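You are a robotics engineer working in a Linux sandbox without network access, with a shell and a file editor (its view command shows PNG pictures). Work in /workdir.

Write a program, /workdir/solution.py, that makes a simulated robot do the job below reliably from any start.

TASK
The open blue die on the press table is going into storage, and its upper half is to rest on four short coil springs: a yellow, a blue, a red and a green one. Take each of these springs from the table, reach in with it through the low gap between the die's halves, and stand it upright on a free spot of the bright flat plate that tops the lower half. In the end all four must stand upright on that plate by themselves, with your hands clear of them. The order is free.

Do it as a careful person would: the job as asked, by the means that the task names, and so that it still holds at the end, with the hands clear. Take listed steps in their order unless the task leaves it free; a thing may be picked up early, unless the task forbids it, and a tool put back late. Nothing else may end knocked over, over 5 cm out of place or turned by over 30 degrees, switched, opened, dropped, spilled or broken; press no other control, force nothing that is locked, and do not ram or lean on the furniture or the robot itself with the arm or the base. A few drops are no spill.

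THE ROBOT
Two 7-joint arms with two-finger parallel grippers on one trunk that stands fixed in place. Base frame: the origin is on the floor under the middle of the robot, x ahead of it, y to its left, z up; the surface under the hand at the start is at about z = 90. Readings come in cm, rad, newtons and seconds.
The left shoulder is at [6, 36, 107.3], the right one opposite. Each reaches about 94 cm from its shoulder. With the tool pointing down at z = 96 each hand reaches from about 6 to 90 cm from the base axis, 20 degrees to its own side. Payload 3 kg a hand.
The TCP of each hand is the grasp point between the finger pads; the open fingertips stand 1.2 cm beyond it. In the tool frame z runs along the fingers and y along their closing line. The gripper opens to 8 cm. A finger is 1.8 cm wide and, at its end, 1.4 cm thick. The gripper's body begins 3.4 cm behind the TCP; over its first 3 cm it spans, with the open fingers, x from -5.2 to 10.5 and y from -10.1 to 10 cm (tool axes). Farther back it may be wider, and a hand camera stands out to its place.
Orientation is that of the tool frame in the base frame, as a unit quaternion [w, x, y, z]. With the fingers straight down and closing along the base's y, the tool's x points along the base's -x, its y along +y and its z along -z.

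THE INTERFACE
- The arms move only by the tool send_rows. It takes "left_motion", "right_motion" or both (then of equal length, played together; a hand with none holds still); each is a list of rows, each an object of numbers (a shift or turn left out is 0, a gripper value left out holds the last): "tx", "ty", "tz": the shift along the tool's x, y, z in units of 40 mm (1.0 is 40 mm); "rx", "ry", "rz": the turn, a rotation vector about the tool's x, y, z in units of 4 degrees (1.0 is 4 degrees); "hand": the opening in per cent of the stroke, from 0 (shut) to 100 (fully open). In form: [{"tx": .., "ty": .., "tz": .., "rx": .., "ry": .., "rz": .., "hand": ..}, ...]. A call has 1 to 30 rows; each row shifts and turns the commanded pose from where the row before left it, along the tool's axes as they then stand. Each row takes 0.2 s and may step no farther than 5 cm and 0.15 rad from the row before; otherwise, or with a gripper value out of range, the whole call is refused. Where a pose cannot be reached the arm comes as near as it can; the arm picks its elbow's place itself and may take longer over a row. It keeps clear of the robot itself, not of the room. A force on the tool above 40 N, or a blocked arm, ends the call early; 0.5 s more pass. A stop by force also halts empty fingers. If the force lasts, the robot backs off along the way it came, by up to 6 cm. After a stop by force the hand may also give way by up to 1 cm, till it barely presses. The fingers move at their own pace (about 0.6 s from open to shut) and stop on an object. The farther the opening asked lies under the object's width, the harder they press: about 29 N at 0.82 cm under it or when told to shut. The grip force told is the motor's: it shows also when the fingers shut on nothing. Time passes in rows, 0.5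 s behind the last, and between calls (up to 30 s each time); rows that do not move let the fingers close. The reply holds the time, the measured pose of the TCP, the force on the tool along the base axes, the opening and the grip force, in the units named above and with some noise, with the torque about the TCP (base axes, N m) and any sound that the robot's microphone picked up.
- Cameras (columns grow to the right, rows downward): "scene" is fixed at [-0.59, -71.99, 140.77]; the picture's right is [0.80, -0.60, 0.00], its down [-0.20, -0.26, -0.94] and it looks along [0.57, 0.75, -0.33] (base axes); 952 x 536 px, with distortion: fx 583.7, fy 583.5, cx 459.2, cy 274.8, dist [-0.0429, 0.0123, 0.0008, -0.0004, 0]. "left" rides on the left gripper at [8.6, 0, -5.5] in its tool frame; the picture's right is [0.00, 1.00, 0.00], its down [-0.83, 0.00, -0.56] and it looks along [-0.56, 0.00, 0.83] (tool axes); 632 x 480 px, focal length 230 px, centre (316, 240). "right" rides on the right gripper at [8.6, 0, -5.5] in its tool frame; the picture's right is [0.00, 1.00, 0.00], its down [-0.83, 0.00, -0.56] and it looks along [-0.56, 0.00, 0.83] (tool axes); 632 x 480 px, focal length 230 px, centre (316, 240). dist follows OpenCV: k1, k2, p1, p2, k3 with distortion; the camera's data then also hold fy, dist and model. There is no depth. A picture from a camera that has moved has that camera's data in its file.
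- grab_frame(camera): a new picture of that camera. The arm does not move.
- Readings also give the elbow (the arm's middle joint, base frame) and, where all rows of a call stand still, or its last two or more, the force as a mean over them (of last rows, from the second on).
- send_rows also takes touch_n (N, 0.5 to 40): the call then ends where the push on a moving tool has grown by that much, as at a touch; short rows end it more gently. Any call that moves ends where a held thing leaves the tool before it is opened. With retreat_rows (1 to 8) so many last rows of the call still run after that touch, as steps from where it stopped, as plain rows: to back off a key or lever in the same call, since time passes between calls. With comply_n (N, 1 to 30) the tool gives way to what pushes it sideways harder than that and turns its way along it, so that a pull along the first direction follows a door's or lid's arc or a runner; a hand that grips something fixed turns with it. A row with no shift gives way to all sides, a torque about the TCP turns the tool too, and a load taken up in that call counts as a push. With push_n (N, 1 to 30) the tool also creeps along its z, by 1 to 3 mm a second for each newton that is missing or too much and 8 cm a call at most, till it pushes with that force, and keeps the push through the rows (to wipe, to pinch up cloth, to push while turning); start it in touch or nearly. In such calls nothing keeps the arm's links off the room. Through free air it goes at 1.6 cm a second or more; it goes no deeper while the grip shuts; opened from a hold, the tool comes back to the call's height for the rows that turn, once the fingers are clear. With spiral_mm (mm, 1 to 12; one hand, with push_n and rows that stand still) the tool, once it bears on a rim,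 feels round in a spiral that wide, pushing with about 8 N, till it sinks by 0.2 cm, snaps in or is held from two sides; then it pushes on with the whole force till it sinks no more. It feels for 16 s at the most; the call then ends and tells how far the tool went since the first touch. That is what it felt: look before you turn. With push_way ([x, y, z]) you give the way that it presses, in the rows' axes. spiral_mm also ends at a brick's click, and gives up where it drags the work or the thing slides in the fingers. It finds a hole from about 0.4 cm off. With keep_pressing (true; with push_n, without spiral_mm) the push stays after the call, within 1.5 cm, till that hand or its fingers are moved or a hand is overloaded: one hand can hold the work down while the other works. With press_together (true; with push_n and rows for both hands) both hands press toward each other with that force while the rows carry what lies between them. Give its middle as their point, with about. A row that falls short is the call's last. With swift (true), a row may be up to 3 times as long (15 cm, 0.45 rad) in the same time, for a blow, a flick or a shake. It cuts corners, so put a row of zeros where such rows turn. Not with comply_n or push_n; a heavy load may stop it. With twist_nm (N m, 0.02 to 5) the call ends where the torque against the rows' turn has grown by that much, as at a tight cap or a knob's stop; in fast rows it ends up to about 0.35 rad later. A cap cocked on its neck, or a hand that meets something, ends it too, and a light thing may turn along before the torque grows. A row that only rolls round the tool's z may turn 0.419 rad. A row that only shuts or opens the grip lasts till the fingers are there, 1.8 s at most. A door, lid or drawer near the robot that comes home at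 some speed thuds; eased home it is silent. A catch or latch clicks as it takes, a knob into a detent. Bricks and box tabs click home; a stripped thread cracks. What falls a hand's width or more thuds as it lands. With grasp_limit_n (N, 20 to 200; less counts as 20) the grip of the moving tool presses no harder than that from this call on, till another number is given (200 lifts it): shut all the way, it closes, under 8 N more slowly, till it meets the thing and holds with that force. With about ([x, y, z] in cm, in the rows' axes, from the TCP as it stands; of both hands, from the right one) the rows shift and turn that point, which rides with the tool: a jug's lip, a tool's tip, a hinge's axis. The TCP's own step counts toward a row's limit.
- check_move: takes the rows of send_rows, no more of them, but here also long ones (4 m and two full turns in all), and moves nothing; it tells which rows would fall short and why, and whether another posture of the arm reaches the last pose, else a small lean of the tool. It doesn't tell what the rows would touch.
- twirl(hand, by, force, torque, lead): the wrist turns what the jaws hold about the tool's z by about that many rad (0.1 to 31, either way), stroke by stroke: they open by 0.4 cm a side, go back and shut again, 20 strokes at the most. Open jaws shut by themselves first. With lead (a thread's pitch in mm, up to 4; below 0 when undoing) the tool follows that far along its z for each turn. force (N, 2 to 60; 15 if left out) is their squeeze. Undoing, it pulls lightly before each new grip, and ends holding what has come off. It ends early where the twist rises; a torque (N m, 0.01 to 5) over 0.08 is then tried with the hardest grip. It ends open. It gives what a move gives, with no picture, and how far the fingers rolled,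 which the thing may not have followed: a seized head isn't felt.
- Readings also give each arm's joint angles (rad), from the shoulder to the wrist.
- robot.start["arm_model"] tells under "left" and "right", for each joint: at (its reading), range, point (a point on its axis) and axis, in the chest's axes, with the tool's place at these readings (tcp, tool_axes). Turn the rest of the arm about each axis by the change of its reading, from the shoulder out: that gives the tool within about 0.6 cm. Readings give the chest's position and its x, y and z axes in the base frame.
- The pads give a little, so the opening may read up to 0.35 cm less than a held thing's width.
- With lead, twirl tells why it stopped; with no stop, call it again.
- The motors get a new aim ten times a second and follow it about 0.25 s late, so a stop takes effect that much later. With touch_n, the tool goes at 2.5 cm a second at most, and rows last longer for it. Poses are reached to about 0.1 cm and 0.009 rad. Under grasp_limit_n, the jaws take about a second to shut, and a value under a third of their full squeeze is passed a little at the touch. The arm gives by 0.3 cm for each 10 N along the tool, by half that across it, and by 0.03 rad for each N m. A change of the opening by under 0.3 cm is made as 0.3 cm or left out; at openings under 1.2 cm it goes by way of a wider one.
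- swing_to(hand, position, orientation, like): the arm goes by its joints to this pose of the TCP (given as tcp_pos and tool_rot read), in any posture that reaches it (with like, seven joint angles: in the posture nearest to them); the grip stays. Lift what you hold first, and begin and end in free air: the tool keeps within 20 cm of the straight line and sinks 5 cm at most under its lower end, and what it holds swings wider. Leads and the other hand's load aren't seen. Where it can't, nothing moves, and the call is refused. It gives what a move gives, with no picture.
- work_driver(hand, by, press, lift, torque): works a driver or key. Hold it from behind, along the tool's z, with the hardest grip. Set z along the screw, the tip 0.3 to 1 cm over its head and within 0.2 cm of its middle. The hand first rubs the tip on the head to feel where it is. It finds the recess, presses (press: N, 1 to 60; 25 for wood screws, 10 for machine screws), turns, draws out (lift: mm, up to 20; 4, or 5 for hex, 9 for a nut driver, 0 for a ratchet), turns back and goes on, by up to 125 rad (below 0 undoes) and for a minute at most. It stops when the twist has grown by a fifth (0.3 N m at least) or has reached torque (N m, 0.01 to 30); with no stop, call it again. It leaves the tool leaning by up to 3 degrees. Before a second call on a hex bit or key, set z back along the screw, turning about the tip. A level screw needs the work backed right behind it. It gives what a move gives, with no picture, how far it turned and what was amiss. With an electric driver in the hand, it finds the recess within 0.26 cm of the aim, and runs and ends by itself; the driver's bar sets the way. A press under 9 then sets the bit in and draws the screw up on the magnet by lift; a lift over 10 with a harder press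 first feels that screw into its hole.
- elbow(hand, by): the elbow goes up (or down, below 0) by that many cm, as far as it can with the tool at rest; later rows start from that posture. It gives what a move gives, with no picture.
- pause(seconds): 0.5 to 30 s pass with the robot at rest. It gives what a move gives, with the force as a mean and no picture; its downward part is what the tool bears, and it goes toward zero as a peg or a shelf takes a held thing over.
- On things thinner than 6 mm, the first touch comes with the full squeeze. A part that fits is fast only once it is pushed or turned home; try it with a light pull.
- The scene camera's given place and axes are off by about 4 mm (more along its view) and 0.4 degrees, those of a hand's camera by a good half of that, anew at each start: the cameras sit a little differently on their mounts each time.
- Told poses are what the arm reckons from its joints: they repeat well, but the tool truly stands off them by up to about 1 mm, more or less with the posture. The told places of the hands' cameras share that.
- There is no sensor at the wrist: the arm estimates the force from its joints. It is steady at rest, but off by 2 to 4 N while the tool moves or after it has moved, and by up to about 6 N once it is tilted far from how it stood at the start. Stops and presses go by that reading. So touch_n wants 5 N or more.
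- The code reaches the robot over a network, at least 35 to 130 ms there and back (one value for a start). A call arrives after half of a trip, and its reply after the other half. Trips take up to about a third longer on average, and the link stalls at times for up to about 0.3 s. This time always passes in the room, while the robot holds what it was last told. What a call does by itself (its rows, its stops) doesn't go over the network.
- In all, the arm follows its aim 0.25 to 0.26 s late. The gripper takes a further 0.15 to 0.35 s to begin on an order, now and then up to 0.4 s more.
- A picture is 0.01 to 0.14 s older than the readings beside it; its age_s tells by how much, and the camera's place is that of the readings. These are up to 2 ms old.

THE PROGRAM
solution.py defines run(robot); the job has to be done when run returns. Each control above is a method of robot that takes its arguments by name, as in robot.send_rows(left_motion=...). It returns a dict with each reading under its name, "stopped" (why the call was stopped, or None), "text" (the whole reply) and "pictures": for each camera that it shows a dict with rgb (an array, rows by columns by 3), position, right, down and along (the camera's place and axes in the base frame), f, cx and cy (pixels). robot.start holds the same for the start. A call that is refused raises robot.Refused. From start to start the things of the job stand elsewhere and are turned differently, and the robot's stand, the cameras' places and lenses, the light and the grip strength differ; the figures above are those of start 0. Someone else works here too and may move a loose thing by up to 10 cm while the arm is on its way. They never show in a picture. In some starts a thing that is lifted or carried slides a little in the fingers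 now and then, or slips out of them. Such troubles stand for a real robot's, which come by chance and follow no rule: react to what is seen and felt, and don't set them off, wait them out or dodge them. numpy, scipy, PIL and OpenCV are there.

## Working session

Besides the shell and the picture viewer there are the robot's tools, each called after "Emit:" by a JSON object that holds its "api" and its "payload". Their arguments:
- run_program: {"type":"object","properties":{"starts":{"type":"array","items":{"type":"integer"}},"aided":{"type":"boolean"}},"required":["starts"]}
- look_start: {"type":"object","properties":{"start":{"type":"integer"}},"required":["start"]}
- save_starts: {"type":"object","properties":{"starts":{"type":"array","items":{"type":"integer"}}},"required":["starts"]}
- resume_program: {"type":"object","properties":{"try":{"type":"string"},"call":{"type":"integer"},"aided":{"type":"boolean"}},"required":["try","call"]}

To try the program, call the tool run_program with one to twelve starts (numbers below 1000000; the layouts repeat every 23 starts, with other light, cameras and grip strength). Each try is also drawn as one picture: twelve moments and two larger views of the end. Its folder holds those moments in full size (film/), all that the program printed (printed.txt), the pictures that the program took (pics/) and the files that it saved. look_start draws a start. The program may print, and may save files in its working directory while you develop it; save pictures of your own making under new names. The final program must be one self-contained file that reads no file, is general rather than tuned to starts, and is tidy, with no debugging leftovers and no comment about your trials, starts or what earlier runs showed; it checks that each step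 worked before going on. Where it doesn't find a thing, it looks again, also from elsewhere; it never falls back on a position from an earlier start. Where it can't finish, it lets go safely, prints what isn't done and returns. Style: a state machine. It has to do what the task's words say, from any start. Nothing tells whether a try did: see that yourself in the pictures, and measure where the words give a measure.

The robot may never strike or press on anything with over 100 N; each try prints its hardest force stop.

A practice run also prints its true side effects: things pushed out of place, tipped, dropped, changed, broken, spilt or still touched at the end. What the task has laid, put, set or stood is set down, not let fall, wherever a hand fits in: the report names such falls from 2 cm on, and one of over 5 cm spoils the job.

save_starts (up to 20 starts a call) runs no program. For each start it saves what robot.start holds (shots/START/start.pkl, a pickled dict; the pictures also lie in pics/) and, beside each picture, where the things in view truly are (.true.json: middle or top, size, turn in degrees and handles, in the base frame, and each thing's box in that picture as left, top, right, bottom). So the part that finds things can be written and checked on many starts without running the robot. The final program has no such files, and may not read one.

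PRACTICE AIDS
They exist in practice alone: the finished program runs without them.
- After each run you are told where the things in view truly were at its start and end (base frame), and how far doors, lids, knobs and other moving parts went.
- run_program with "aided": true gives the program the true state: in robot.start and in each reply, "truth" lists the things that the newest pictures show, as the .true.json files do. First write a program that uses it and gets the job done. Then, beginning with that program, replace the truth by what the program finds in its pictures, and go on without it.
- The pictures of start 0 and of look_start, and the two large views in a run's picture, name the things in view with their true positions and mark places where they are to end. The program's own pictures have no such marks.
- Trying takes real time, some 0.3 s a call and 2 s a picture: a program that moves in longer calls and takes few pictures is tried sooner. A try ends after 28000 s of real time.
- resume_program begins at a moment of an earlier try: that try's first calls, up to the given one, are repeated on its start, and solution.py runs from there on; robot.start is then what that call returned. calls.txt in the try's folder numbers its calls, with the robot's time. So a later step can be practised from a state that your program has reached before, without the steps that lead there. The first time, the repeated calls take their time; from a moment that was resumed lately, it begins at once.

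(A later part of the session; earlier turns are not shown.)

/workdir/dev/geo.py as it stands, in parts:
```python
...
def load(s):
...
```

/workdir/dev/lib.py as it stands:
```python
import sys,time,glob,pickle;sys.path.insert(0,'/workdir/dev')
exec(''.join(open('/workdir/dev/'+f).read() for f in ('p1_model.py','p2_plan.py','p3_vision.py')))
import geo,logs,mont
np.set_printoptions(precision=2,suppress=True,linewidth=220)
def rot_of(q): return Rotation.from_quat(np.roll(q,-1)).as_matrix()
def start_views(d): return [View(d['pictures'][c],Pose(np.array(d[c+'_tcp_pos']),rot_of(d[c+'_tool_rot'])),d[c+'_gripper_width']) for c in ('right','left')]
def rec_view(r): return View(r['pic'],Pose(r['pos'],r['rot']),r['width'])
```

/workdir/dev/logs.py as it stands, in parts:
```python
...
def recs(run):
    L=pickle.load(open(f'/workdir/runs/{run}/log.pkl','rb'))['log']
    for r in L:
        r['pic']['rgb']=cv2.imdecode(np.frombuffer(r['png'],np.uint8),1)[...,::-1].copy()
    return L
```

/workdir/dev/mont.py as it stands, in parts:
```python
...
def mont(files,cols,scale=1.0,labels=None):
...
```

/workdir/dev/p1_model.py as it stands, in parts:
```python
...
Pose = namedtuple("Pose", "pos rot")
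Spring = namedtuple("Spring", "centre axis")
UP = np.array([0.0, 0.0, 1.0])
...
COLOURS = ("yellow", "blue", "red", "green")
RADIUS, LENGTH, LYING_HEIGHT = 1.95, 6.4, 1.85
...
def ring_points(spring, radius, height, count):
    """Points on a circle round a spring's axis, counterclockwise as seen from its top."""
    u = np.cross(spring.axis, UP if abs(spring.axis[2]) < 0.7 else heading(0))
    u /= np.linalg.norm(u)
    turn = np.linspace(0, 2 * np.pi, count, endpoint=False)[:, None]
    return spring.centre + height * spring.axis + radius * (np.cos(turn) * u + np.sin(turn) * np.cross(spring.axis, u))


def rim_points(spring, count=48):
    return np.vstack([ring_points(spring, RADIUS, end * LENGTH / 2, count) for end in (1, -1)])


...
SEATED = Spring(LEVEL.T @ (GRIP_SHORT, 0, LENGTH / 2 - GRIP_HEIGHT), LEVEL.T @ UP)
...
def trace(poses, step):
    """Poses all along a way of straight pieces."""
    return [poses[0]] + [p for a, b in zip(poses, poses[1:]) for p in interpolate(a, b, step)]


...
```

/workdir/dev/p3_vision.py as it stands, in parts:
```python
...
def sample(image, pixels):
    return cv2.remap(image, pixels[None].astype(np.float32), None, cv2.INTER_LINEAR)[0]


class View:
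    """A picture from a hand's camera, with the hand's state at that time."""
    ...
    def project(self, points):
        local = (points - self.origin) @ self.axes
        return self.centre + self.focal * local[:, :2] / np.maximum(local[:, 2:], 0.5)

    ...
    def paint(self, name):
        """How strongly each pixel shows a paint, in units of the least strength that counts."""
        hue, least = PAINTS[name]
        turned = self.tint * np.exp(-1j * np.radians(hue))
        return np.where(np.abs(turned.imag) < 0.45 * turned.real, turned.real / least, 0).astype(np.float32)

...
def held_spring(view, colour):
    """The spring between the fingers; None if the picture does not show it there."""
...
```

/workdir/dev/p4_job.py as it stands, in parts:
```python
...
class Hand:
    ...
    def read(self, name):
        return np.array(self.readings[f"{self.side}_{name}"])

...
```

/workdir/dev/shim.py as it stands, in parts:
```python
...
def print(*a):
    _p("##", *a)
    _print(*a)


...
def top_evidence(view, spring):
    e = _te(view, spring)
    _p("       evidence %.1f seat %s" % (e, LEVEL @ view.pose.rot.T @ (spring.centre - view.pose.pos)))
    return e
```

View /workdir/runs/010_start19/film.png

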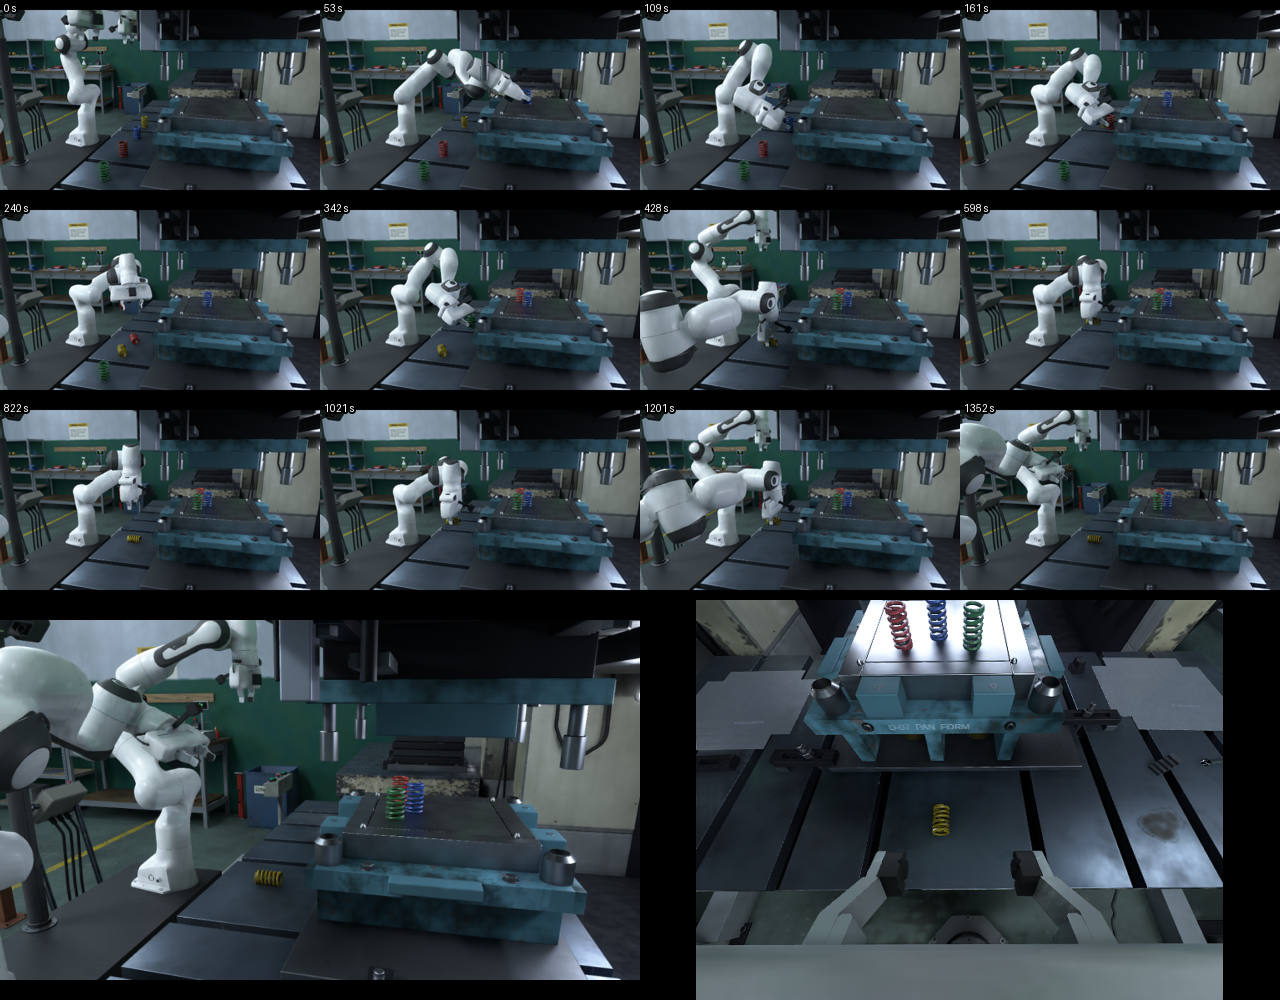

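```bash
cd /workdir; cat > /tmp/s5.py <<'E'
exec(open('/workdir/dev/lib.py').read())
import re,os
def placed_looks():
    for d in sorted(glob.glob('/workdir/runs/00[89]_*')+glob.glob('/workdir/runs/01[0-9]_*')):
        run=d.split('/')[-1]
        L=open(d+'/trace.txt').read().split('\n');R={r['n']:r for r in logs.recs(run) if r['state']=='place'}
        for i,l in enumerate(L):
            w=l.split()
            if len(w)>2 and w[1]=='look' and int(w[0]) in R and L[i+1].startswith('== choose'):
                S={c:np.array([float(x) for x in p.split()]) for c,p,rest in re.findall(r"'(\w+)': '\[([^\]]*)\]([^']*)'",L[i+1]) if not rest}
                yield run,R[int(w[0])],{c:Spring(p,UP) for c,p in S.items() if abs(p[2]-114.2)<0.6}
if __name__=='__main__':
    data=list(placed_looks());pickle.dump(data,open('/tmp/placed.pkl','wb'))
    rows=[]
    for run,r,S in data:
        view=rec_view(r)
        for c,spring in S.items():
            def painted(name, points):
                return sample(cv2.dilate(cv2.medianBlur(view.paint(name), 3), np.ones((5, 5))), view.project(points))
            toward = (view.origin - spring.centre) * (1, 1, 0)
            foot = spring.centre + toward * RADIUS / np.linalg.norm(toward) - np.outer((2, 2.4, 2.8), UP)
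            rows.append((np.mean(painted(c, ring_points(spring, 1.6, 2.8, 24)) > 0.5),max(np.median(painted(name, foot)) for name in COLOURS),run,r['n'],c,len(S)))
    print(len(rows))
    for x in sorted(rows)[:14]: print('%.2f %.2f'%x[:2],x[2:])
    print()
    for x in sorted(rows,key=lambda x:x[1])[:10]: print('%.2f %.2f'%x[:2],x[2:])
    ims=[];lab=[]
    for x in sorted(rows)[:6]+sorted(rows,key=lambda x:x[1])[:3]:
        for run,r,S in data:
            if (run,r['n'])==x[2:4]:
                im=cv2.resize(r['pic']['rgb'][0:200,176:456,::-1].copy(),None,fx=1.6,fy=1.6,interpolation=cv2.INTER_CUBIC)
                for p in rec_view(r).project(rim_points(S[x[4]],16)): cv2.circle(im,(int((p[0]-176)*1.6),int(p[1]*1.6)),1,(255,0,255),-1)
                ims.append(im);lab.append('%s %s'%(run,x[4]))
    cv2.imwrite('/tmp/z1.png',mont.mont(ims,3,1,lab))
E
python3 /tmp/s5.py
```

```text
208
0.29 2.37 ('009_start19', 53, 'blue', 3)
0.42 2.29 ('010_start19', 167, 'blue', 3)
0.58 2.16 ('010_start12', 189, 'blue', 3)
0.58 2.22 ('010_start12', 220, 'blue', 4)
0.58 2.51 ('008_start8', 45, 'blue', 2)
0.58 3.22 ('010_start19', 167, 'green', 3)
0.67 2.10 ('010_start5', 165, 'blue', 3)
0.67 2.79 ('010_start12', 110, 'blue', 2)
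0.67 3.37 ('009_start20', 70, 'green', 4)
0.71 2.06 ('009_start5', 53, 'blue', 3)
0.71 2.19 ('009_start21', 66, 'blue', 3)
0.71 2.23 ('009_start12', 51, 'blue', 3)
0.71 2.26 ('008_start1', 52, 'blue', 3)
0.71 3.54 ('009_start5', 67, 'blue', 4)

0.79 1.90 ('008_start3', 74, 'blue', 3)
0.96 1.91 ('008_start3', 45, 'blue', 2)
0.88 1.92 ('009_start19', 20, 'blue', 1)
0.92 1.93 ('008_start3', 20, 'blue', 1)
0.96 2.02 ('009_start20', 53, 'blue', 3)
0.71 2.06 ('009_start5', 53, 'blue', 3)
0.79 2.06 ('009_start5', 67, 'green', 4)
0.67 2.10 ('010_start5', 165, 'blue', 3)
0.88 2.12 ('009_start21', 34, 'blue', 1)
0.88 2.16 ('009_start21', 49, 'blue', 2)
```

View /tmp/z1.png

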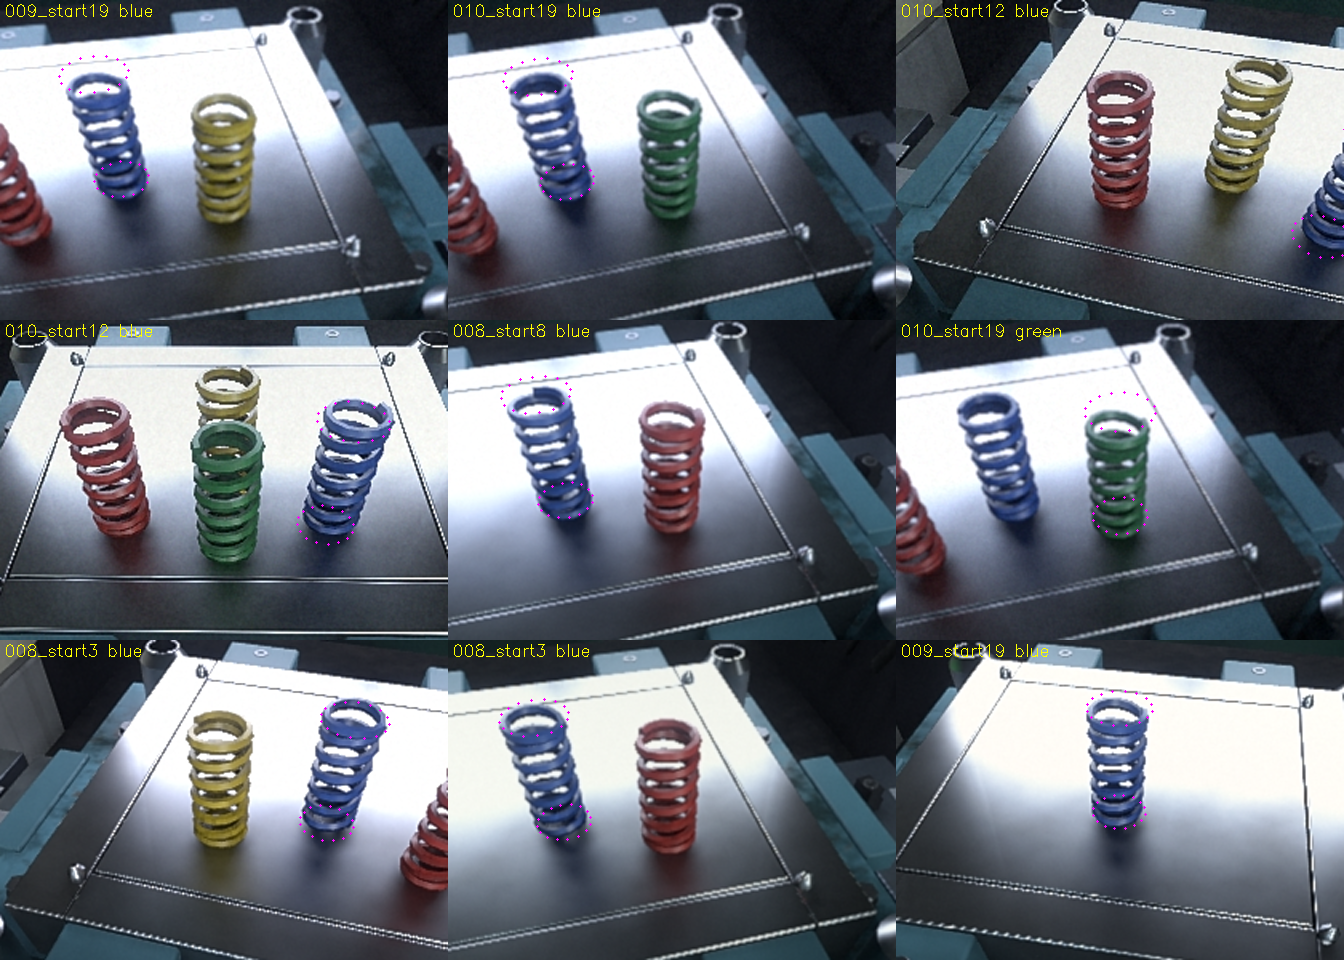

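```bash
cd /workdir; cat > dev/ends.py <<'E'
# labelled held-spring pictures -> /tmp/ends.pkl
exec(open('/workdir/dev/lib.py').read())
out=[]
for d in sorted(glob.glob('/workdir/runs/00[6-9]_*')+glob.glob('/workdir/runs/01[0-9]_*')):
    run=d.split('/')[-1]
    try: R=logs.recs(run)
    except Exception: continue
    L=open(d+'/trace.txt').read().split('\n')
    flipped={};lab={};col=None
    if any('flip for data' in l for l in L):
        fl=set();amb=set()
        for l in L:
            w=l.split()
            if l.startswith('=='): col=w[2]
            if 'flip for data' in l: fl.add(col)
            if 'left the' in l: amb.add(col)
            if len(w)>1 and w[1]=='look' and col not in amb: lab[int(w[0])]=-1 if col in fl else 1
    for r in R:
        if not 3.4<r['width']<4.1: continue
        axis=r['rot']@SEATED.axis
        lying=abs(axis[2])<0.2
        if not lying and axis[2]<0.95: continue
        y=lab.get(r['n'])
        for t in r['truth'] or []:
            if t['name']=='short die spring' and np.linalg.norm(np.array(t['centre'])-r['pos'])<2 and not lying and 'tilt' in t:
                y=1 if t['tilt']<20 else -1 if t['tilt']>160 else None
        if y is None: continue
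        v=rec_view(r);s=held_spring(v,r['colour'])
        z=r['pos'][2]
        where='lying' if lying else 'table' if z<95 else 'low' if z<110 else 'gate' if z>116.5 else 'in'
        out.append(dict(run=run,n=r['n'],y=y,where=where,colour=r['colour'],rec={k:r[k] for k in('pos','rot','width')},png=r['png'],pic={k:v for k,v in r['pic'].items() if k!='rgb'},spring=None if s is None else tuple(s),e=None if s is None else top_evidence(v,s)))
pickle.dump(out,open('/tmp/ends.pkl','wb'))
for w in ('lying','table','low','gate','in'):
    for y in (1,-1):
        e=np.array([o['e'] for o in out if o['where']==w and o['y']==y and o['e'] is not None]);n=sum(o['where']==w and o['y']==y for o in out)
        if len(e): print(w,y,n,len(e),np.percentile(e,[0,5,25,50,75,95,100]).round(1),'wrong',(e*y<0).sum())
E
python3 dev/ends.py
```

```text
lying -1 21 14 [-18.8 -13.9  -9.7  -4.3  -0.7   2.8   5.1] wrong 3
table 1 196 195 [-5.4 -1.8  1.6  5.2  9.7 18.2 27.4] wrong 28
table -1 4 4 [-10.3  -9.4  -6.   -2.9  -1.   -0.1   0.1] wrong 1
low 1 206 206 [-6.3  0.3  3.7  7.1 11.  18.5 37.5] wrong 9
low -1 23 23 [-16.8 -14.6  -6.3  -2.1  -0.2   1.    2.5] wrong 6
gate 1 166 166 [-1.4  1.9  6.4 13.3 21.4 34.4 49.9] wrong 3
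gate -1 27 27 [-31.6 -14.9 -12.5  -6.4  -1.3   0.9   3.2] wrong 3
in 1 173 173 [ 0.1  3.3  7.2 15.2 20.6 31.  53.2] wrong 0
in -1 44 44 [-35.5 -20.6 -15.2  -8.1  -1.8   7.4  12.3] wrong 6
```

```bash
cd /workdir; cat > /tmp/e1.py <<'E'
exec(open('/workdir/dev/lib.py').read())
D=pickle.load(open('/tmp/ends.pkl','rb'))
def view_of(o):
    p=dict(o['pic'],rgb=cv2.imdecode(np.frombuffer(o['png'],np.uint8),1)[...,::-1].copy())
    return View(p,Pose(o['rec']['pos'],o['rec']['rot']),o['rec']['width']),p['rgb']
if __name__=='__main__':
    ims=[];lab=[]
    sel=[o for o in D if o['where']=='in' and o['spring']]
    neg=sorted([o for o in sel if o['y']<0],key=lambda o:-o['e'])
    pos=sorted([o for o in sel if o['y']>0],key=lambda o:o['e'])
    for o in neg[0:16:2]+neg[-8::2]+pos[0:16:2]+pos[-60::15]:
        v,rgb=view_of(o);s=Spring(*o['spring'])
        c=v.project((s.centre+s.axis*3.2)[None])[0].astype(int)
        im=rgb[c[1]-80:c[1]+80,c[0]-80:c[0]+80,::-1]
        im=(255*(im/np.percentile(im,97)).clip(0,1)**0.8).astype(np.uint8)
        ims.append(im);lab.append('%s y%d e%.0f'%(o['run'][1:].replace('start',''),o['y'],o['e']))
    cv2.imwrite('/tmp/z1.png',mont.mont(ims,6,1.6,lab))
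E
python3 /tmp/e1.py
```

```text
(no output)
```

View /tmp/z1.png

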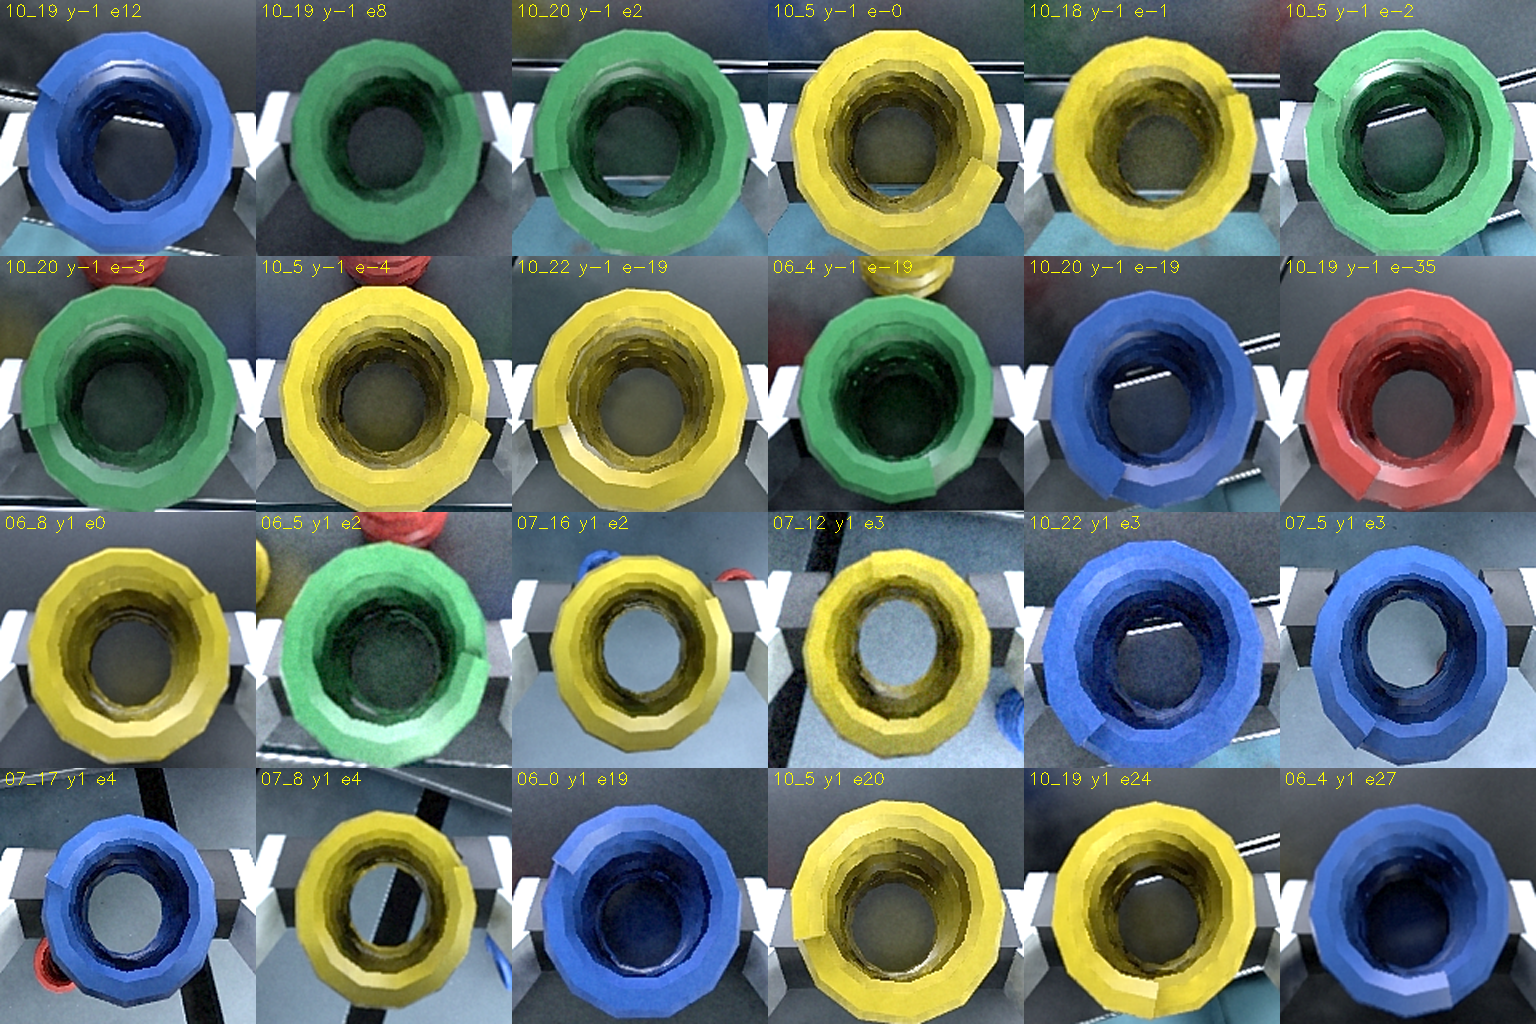

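```bash
cd /workdir; cat > /tmp/e2.py <<'E'
exec(open('/tmp/e1.py').read().replace("__name__=='__main__'","False"))
RAD=np.arange(0.8,2.36,0.04);N=180
for o in D:
    if not o['spring']: continue
    v,rgb=view_of(o);s=Spring(*o['spring'])
    px=[v.project(ring_points(s,r,LENGTH/2,N)) for r in RAD]
    o['pol']=np.array([sample(v.rgb,p) for p in px])
    pm=v.paint(o['colour'])
    o['paint']=np.array([sample(pm,p) for p in px])
    del o['png']
pickle.dump([o for o in D if o['spring']],open('/tmp/pol.pkl','wb'))
E
python3 /tmp/e2.py; cat > /tmp/e3.py <<'E'
import pickle,numpy as np,cv2,sys
sys.path.insert(0,'/workdir/dev');import mont
from scipy.ndimage import gaussian_filter1d
P=pickle.load(open('/tmp/pol.pkl','rb'));RAD=np.arange(0.8,2.36,0.04);N=180
def tip(o):
    p=o['paint'];lev=np.median(p[(RAD>1.35)&(RAD<1.65)])
    edge=np.clip((p[RAD>1.55]/lev-0.3)/0.4,0,1).sum(0)*0.04+1.55
    d=np.roll(edge,1)+np.roll(edge,2)+np.roll(edge,3)-np.roll(edge,-1)-np.roll(edge,-2)-np.roll(edge,-3)
    return edge,d/3
if __name__=='__main__':
    ims=[];lab=[]
    rng=np.random.RandomState(0)
    for o in rng.choice([o for o in P if o['where'] in('in','gate')],24,replace=False):
        im=o['pol'][::-1,:,::-1];im=(255*(im/np.percentile(im,90)).clip(0,1)).astype(np.uint8)
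        im=cv2.resize(im,None,fx=2.6,fy=3,interpolation=cv2.INTER_CUBIC)
        e,d=tip(o)
        for k,c in ((d.argmax(),(0,0,255)),(d.argmin(),(255,0,255))): cv2.line(im,(int(k*2.6),100),(int(k*2.6),116),c,2)
        ims.append(im);lab.append('y%d %.2f %.2f'%(o['y'],d.max(),d.min()))
    cv2.imwrite('/tmp/z1.png',mont.mont(ims,3,1,lab))
E
python3 /tmp/e3.py
```

```text
(no output)
```

View /tmp/z1.png

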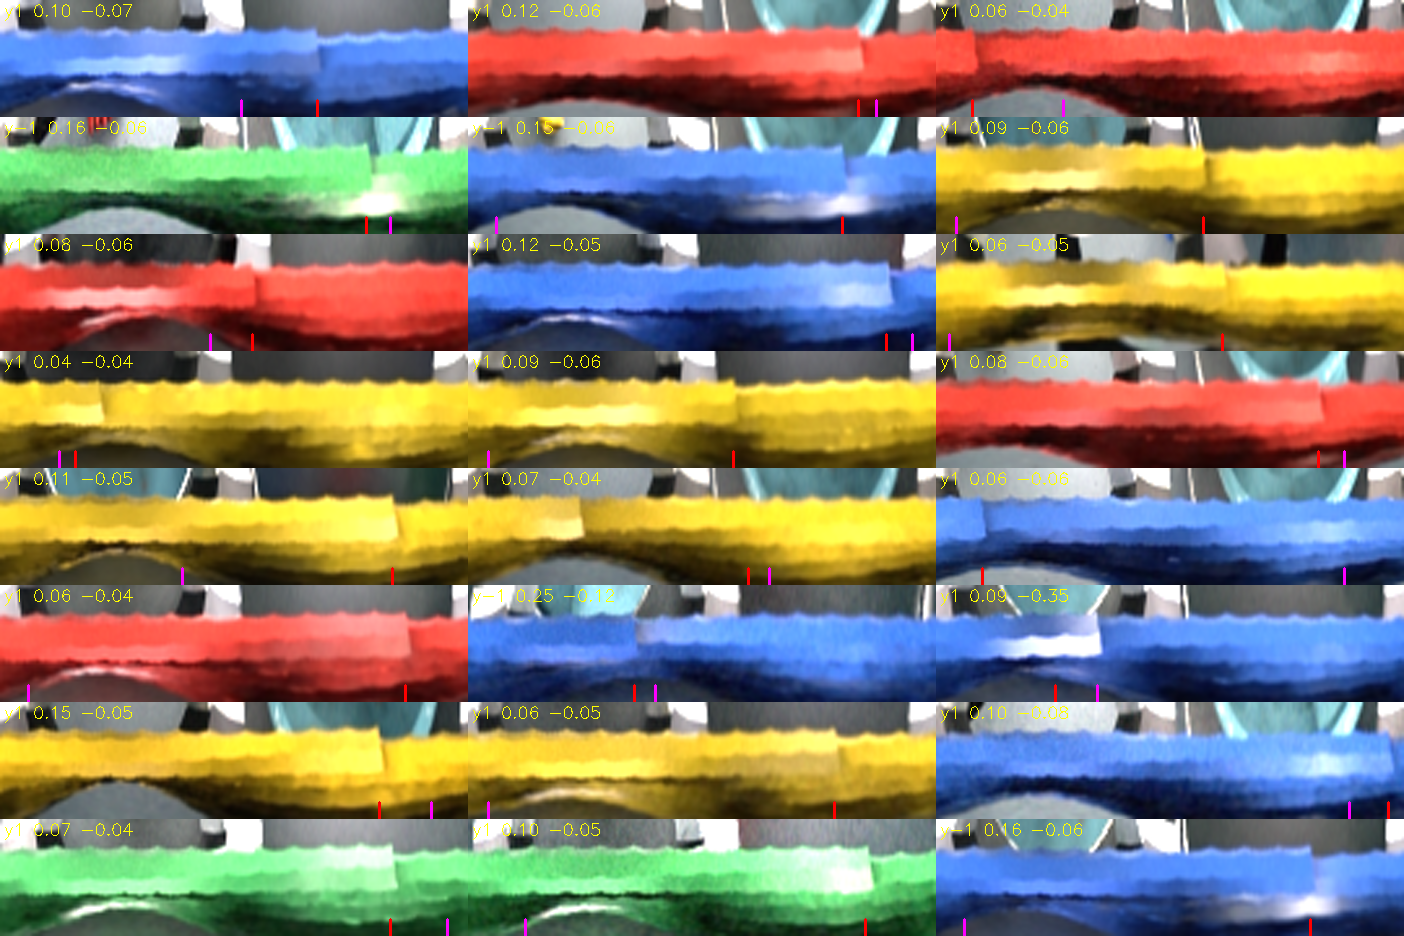

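```bash
cd /workdir && cat dev/build.sh && wc -l dev/*.py && cat dev/p1_model.py
```

```text
#!/bin/bash
cd /workdir; cat dev/p1_model.py dev/p2_plan.py dev/p3_vision.py dev/p4_job.py "$@" > solution.py; python3 -c "import solution"; rm -rf __pycache__
   36 dev/ends.py
   44 dev/exp.py
   30 dev/exp2.py
   40 dev/exp_common.py
   32 dev/geo.py
  103 dev/kin.py
    7 dev/lib.py
    6 dev/logs.py
   11 dev/mont.py
  310 dev/p1_model.py
  109 dev/p2_old.py
  189 dev/p2_plan.py
  152 dev/p2_v2.py
   53 dev/p3_aided.py
  184 dev/p3_vision.py
  396 dev/p4_job.py
  376 dev/p4_v2.py
   94 dev/shim.py
   36 dev/shim_flip.py
   17 dev/summ.py
 2225 total
"""Stand four coil springs on the bright plate of an open die.

Lengths are in cm and in the base frame unless said otherwise. The hand works with
its camera on top and its fingers 30 degrees below level, so that it fits between
the die's halves.
"""
from collections import Counter, namedtuple
from itertools import product

import cv2
import numpy as np
from scipy.ndimage import gaussian_filter1d
from scipy.optimize import least_squares
from scipy.spatial.distance import cdist
from scipy.spatial.transform import Rotation

Pose = namedtuple("Pose", "pos rot")
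Spring = namedtuple("Spring", "centre axis")
UP = np.array([0.0, 0.0, 1.0])

# ---------------------------------------------------------------- the work

COLOURS = ("yellow", "blue", "red", "green")
RADIUS, LENGTH, LYING_HEIGHT = 1.95, 6.4, 1.85
TABLE_Z, PLATE_Z = 90.0, 111.0
LEVELS = (TABLE_Z, 92.0, PLATE_Z)
PAD = np.array([13.2, 14.0])
TABLE_X, TABLE_SPOTS = -39, (-30, -13, -6, 0, 7, 24)   # between the table's slots
SPOT_ROWS = ([(-4.4, 0.0)], [(-7.9, -7.0), (-7.9, 7.0)], [(-10.4, 0.0)])

# The press as boxes (x from, to, y from, to, z from, to) around the die's middle.
PRESS = np.array([
    (-53, 60, -150, 150, 0, TABLE_Z),        # table
    (-25.5, 25.5, -38, 31, 90, 92),          # base plate
    (-25, -18.5, 27, 48, 90, 98),            # clamp
    (-11, -4.5, -52, -33, 90, 98),           # clamp
    (-23.3, 23.3, -27, 27, 92, 105.5),       # lower shoe
    (-23.3, 23.3, -24, 24, 100, PLATE_Z),    # plate, heel blocks and bushings
    (-14.8, -12.8, 14, 16, 111, 112.4),      # nest pin
    (-14.8, -12.8, -16, -14, 111, 112.4),    # nest pin
    (-12.3, 12.3, -15.5, 15.5, 128.9, 136),  # punch
    (-22, -17, 18, 23, 124, 136),            # guide pin
    (-22, -17, -23, -18, 124, 136),          # guide pin
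    (-23, 23, -27, 27, 134.8, 150),          # upper shoe
    (-24, 24, 28, 60, 133, 150),             # ram clamp
    (-24, 24, -60, -28, 133, 150),           # ram clamp
    (-28, 60, -90, 90, 144.5, 250),          # ram
])

# ---------------------------------------------------------------- the hand

PITCH = np.radians(30)
GRIP_HEIGHT = 3.2   # of the TCP over the spring's foot
GRIP_SHORT = 0.35   # the TCP stays short of the spring's axis, so that the palm is clear


def heading(yaw):
    return np.stack([np.cos(yaw), np.sin(yaw), np.zeros_like(yaw)], -1)


def yaw_of(direction):
    return np.arctan2(direction[1], direction[0])


def hand_axes(yaw, pitch):
    """Tool axes with the fingers pitched down from a heading and the camera above or ahead of them."""
    x = UP * np.cos(pitch) + heading(yaw) * np.sin(pitch)
    z = heading(yaw) * np.cos(pitch) - UP * np.sin(pitch)
    return np.column_stack([x, np.cross(z, x), z])


def box_points(*spans, step=1.7):
    axes = [np.linspace(a, b, int(np.ceil((b - a) / step)) + 1) for a, b in spans]
    points = np.array(list(product(*axes)))
    return points[np.isclose(points[:, :, None], spans).any(2).sum(1) >= 2]


def finger_points(opening):
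    half = opening / 2
    return np.vstack([box_points((-0.9, 0.9), (half, half + 1.4), (-1, 1.2)),
                      box_points((-1, 1), (half + 0.5, half + 2.7), (-3.4, -1.5))])


def hand_points(opening):
    """Points on the edges of the gripper and its camera, in the tool frame."""
    finger = finger_points(opening)
    camera = [(x, y, z) for y in (-2.2, 0, 2.2)
              for x, z in ((10.9, -7.1), (9.6, -5.2), (7.6, -6.5), (8.9, -8.5), (5, -6))]
    return np.vstack([finger, finger * (1, -1, 1), camera,
                      box_points((-2.2, 1.6), (-10.1, 10.1), (-6, -3.4)),
                      box_points((-3.1, 3.1), (-10.1, 10.1), (-10.5, -7)),
                      box_points((-5.2, -3), (-2.2, 2.2), (-8.3, -4.7))])


def ring_points(spring, radius, height, count):
    """Points on a circle round a spring's axis, counterclockwise as seen from its top."""
    u = np.cross(spring.axis, UP if abs(spring.axis[2]) < 0.7 else heading(0))
    u /= np.linalg.norm(u)
    turn = np.linspace(0, 2 * np.pi, count, endpoint=False)[:, None]
    return spring.centre + height * spring.axis + radius * (np.cos(turn) * u + np.sin(turn) * np.cross(spring.axis, u))


def rim_points(spring, count=48):
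    return np.vstack([ring_points(spring, RADIUS, end * LENGTH / 2, count) for end in (1, -1)])


LEVEL = hand_axes(0.0, PITCH)
SEATED = Spring(LEVEL.T @ (GRIP_SHORT, 0, LENGTH / 2 - GRIP_HEIGHT), LEVEL.T @ UP)

# ---------------------------------------------------------------- the arms
# The model is that of the right arm; the left one is its mirror image.

SHOULDER = np.array([6.0, -36.0, 107.3])
UPPER_ARM, FOREARM, CRANK, WRIST, REACH = 31.6, 38.4, 8.25, 8.8, 20.7
QUARTER = np.pi / 2
LINKS = ((0, 0, 0), (0, 0, -QUARTER), (0, UPPER_ARM, QUARTER), (CRANK, 0, QUARTER),
         (-CRANK, FOREARM, -QUARTER), (0, 0, QUARTER), (WRIST, 0, QUARTER), (0, REACH, 0))
JOINT_SIGN = np.array([1, 1, 1, -1, 1, -1, 1])
JOINT_ZERO = np.array([0, 0, 0, 0, 0, np.pi, np.pi / 4])
TOOL_ROLL = 0.75 * np.pi
JOINT_LOW = np.array([-2.86, -1.72, -2.86, 0.45, -2.86, -0.57, -3.64])
JOINT_HIGH = np.array([2.86, 1.72, 2.86, 2.9, 2.86, 2.8, 2.07])
# From beside the table, fingers down, to the front of the die, camera on top.
STATIONS = np.array([(0.15, -0.88, -0.45, 1.95, -0.38, 1.99, -0.31),
                     (-0.29, -0.33, 1.57, 1.63, -1.1, 2.03, -0.75),
                     (-0.65, 0.84, 2.25, 2.33, -1.62, 1.78, -1.3)])
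PARK_POSTURE, FRONT_POSTURE = STATIONS[0], STATIONS[-1]

# Balls that cover the links: link, x, y, z in the link's frame, radius.
BALLS = np.array([
    (0, 0, 0, -22, 9), (0, 0, 0, -12, 7), (1, 0, 0, 6, 6.5), (1, 0, 0, -6, 6.5),
    (1, 0, -12, 0, 6), (1, 0, -19, 0, 6), (2, 0, 0, -7, 6), (2, 8.25, 5.5, 0, 5.8),
    (3, 0, 0, 5.5, 5.8), (3, 0, 0, 0, 5.8), (3, -8.25, 7, 0, 6), (3, -8.25, 13, 0, 6),
    (4, 0, 0, -21, 5.8), (4, 0, 4.5, -17, 4.5), (4, 0, 8, -12, 3.5), (4, 0, 9, -7, 3.5),
    (4, 0, 8.2, 0, 5), (4, 0, 4, 0, 5), (5, 0, 0, 0.5, 5.2), (5, 4.4, 0, 0.5, 5.2),
    (5, 8.8, 3.5, 0, 4.9), (5, 8.8, -1.2, 0, 4.9), (6, 0, 0, 7, 4.6), (6, 4, 4, 8.3, 3),
    (6, 6, 6, 8.3, 2.6)])
BALL_LINK, BALL_RADIUS = BALLS[:, 0].astype(int), BALLS[:, 4]


def link_frames(joints):
    """Frames of the seven links and the tool for each row of joint readings."""
    angles = np.column_stack([joints * JOINT_SIGN + JOINT_ZERO, np.full(len(joints), TOOL_ROLL)])
    frame = np.eye(4)
    frame[:3, 3] = SHOULDER
    frames = []
    for (a, d, twist), angle in zip(LINKS, angles.T):
        c, s, ct, st = np.cos(angle), np.sin(angle), np.cos(twist), np.sin(twist)
        step = np.zeros((len(joints), 4, 4))
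        step[:, :3, 0] = np.column_stack([c, s * ct, s * st])
        step[:, :3, 1] = np.column_stack([-s, c * ct, c * st])
        step[:, :, 2:] = [(0, a), (-st, -d * st), (ct, d * ct), (0, 1)]
        frame = frame @ step
        frames.append(frame)
    return np.stack(frames, 1)


def dot(a, b):
    return (a * b).sum(-1, keepdims=True)


def limit_margin(joints):
    return np.minimum(joints - JOINT_LOW, JOINT_HIGH - joints).min(-1)


def interpolate(start, end, step, turn=0.1):
    """Poses on the straight way from one pose to another, without the first."""
    spin = Rotation.from_matrix(start.rot.T @ end.rot).as_rotvec()
    shift = end.pos - start.pos
    count = int(max(np.linalg.norm(shift) / step, np.linalg.norm(spin) / turn)) + 1
    return [Pose(start.pos + shift * k, start.rot @ Rotation.from_rotvec(spin * k).as_matrix())
            for k in np.arange(1, count + 1) / count]


def trace(poses, step):
    """Poses all along a way of straight pieces."""
    return [poses[0]] + [p for a, b in zip(poses, poses[1:]) for p in interpolate(a, b, step)]


class Arm:
    """Kinematics of one arm."""

    def __init__(self, side):
        self.side = side
        self.flip = np.array([1, 1 if side == "right" else -1, 1])

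    def mirrored(self, pose):
        return Pose(pose.pos * self.flip, pose.rot * np.outer(self.flip, self.flip))

    def tool_poses(self, joints):
        return [self.mirrored(Pose(f[:3, 3], f[:3, :3])) for f in link_frames(joints)[:, -1]]

    def balls(self, joints):
        frames = link_frames(joints)[:, BALL_LINK, :3]
        return (np.einsum("nkij,kj->nki", frames[..., :3], BALLS[:, 1:4]) + frames[..., 3]) * self.flip

    def postures(self, pose, count=600):
        """Joint readings that reach a pose, found by scanning the last joint."""
        pos, rot = self.mirrored(pose)
        q7 = np.linspace(-2.86, 2.86, count)[:, None]
        x6 = np.cos(q7 + TOOL_ROLL) * rot[:, 0] - np.sin(q7 + TOOL_ROLL) * rot[:, 1]
        y6 = -rot[:, 2]
        line = pos + REACH * y6 - WRIST * x6 - SHOULDER
        span = np.sqrt(dot(line, line))
        line = line / span
        upper, lower = np.hypot(UPPER_ARM, CRANK), np.hypot(FOREARM, CRANK)
        found = []
        with np.errstate(invalid="ignore"):
            q4 = (np.arccos((upper**2 + lower**2 - span**2) / (2 * upper * lower))
                  + np.arctan2(UPPER_ARM, CRANK) + np.arctan2(FOREARM, CRANK) - 2 * np.pi)
            cone = np.arccos((lower**2 + span**2 - upper**2) / (2 * lower * span)) + np.arctan2(CRANK, FOREARM)
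            u, v = dot(line, x6), dot(line, y6)
            for branch in (1, -1):
                q6 = (np.arctan2(u, v) + branch * np.arccos(np.cos(cone) / np.hypot(u, v))) % (2 * np.pi)
                z5, x5 = np.sin(q6) * x6 + np.cos(q6) * y6, np.cos(q6) * x6 - np.sin(q6) * y6
                x4 = (dot(line, z5) * z5 - line) / np.sin(cone)
                q5 = np.arctan2(-dot(x5, np.cross(x4, z5)), dot(x5, x4))
                x3, z3 = np.cos(q4) * x4 - np.sin(q4) * z5, np.sin(q4) * x4 + np.cos(q4) * z5
                for lean in (1, -1):
                    q1 = np.arctan2(lean * z3[:, 1:2], lean * z3[:, :1])
                    q2 = lean * np.arccos(z3[:, 2:])
                    z2 = np.hstack([-np.sin(q1), np.cos(q1), 0 * q1])
                    q3 = np.arctan2(dot(x3, z2), dot(x3, np.cross(z2, z3)))
                    found.append(np.hstack([q1, q2, q3, q4, q5, q6, q7]))
            joints = (np.vstack(found) - JOINT_ZERO) * JOINT_SIGN
            joints = joints[limit_margin(joints) > 0]
        return joints[np.unique(np.round(joints[:, :3] / 0.2), axis=0, return_index=True)[1]]

    def follow(self, joints, poses):
        """The postures that rows through the poses lead to, from each given posture."""
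        track = []
        for pos, rot in map(self.mirrored, poses):
            for _ in range(2):
                frames = link_frames(joints)
                tool = frames[:, -1]
                axes = frames[:, :7, :3, 2] * JOINT_SIGN[:, None]
                levers = tool[:, None, :3, 3] - frames[:, :7, :3, 3]
                jacobian = np.concatenate([np.cross(axes, levers), axes], 2)
                spin = Rotation.from_matrix(rot @ tool[:, :3, :3].transpose(0, 2, 1)).as_rotvec()
                error = np.hstack([pos - tool[:, :3, 3], spin])[..., None]
                joints = joints + (jacobian @ np.linalg.solve(
                    jacobian.transpose(0, 2, 1) @ jacobian + 1e-6 * np.eye(6), error))[..., 0]
            track.append(joints)
        return np.stack(track, 1)


# ---------------------------------------------------------------- clearances

class Die(namedtuple("Die", "x y yaw")):
    """Where the die stands; its own frame keeps the base's heights."""

    @property
    def rot(self):
        return np.column_stack([heading(self.yaw), heading(self.yaw + QUARTER), UP])

    def to_base(self, points):
        return np.asarray(points) @ self.rot.T + (self.x, self.y, 0)

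    def to_own(self, points):
        return (np.asarray(points) - (self.x, self.y, 0)) @ self.rot

    def has_surface(self, point, level, slack):
        """Whether a spring at this point could rest on the press at that height."""
        own = self.to_own(point)
        beyond = np.maximum(PRESS[:, 0::2] - own, own - PRESS[:, 1::2])
        return ((beyond[PRESS[:, 5] == level, :2] < slack).all(1).any()
                and not (beyond < (-slack, -slack, 0)).all(1).any())


def outside(excess):
    return np.linalg.norm(np.maximum(excess, 0), axis=0) + np.minimum(excess.max(0), 0)


def spring_gap(points, spring):
    offset = points - spring.centre
    along = offset @ spring.axis
    across = np.linalg.norm(offset - np.outer(along, spring.axis), axis=1)
    return outside(np.array([across - RADIUS, np.abs(along) - LENGTH / 2]))


class Room:
    """What one arm has to keep clear of: the press, some springs and the other arm."""

    def __init__(self, arm, die, springs, other_balls):
        self.arm, self.die, self.springs, self.other_balls = arm, die, list(springs), other_balls

    def gap(self, points):
        flat = points.reshape(-1, 3)
        gaps = (cdist(flat, self.other_balls) - BALL_RADIUS).min(1) - 1
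        own = np.ascontiguousarray(self.die.to_own(flat).T)
        for box in PRESS:
            gaps = np.minimum(gaps, outside(np.maximum(box[0::2, None] - own, own - box[1::2, None])))
        for spring in self.springs:
            gaps = np.minimum(gaps, spring_gap(flat, spring) - 0.3)
        return gaps.reshape(points.shape[:-1])

    def hand_gap(self, poses, points):
        return self.gap(np.array([points @ rot.T + pos for pos, rot in poses])).min()

    def arm_gap(self, joints):
        """Least clearance of the links for each posture, the arm's own shoulder included."""
        balls = self.arm.balls(joints)
        moving, inner, outer = BALL_LINK > 1, BALL_LINK < 2, BALL_LINK > 3
        gaps = (self.gap(balls[:, moving]) - BALL_RADIUS[moving]).min(1)
        to_self = np.linalg.norm(balls[:, outer, None] - balls[:, None, inner], axis=-1)
        return np.minimum(gaps, (to_self - BALL_RADIUS[outer, None] - BALL_RADIUS[inner]).min((1, 2)))

    def swing_gap(self, start, end, points):
        joints = np.linspace(start, end, int(np.abs(end - start).max() / 0.06) + 2)[1:]
        return min(self.arm_gap(joints).min(), self.hand_gap(self.arm.tool_poses(joints), points))
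```

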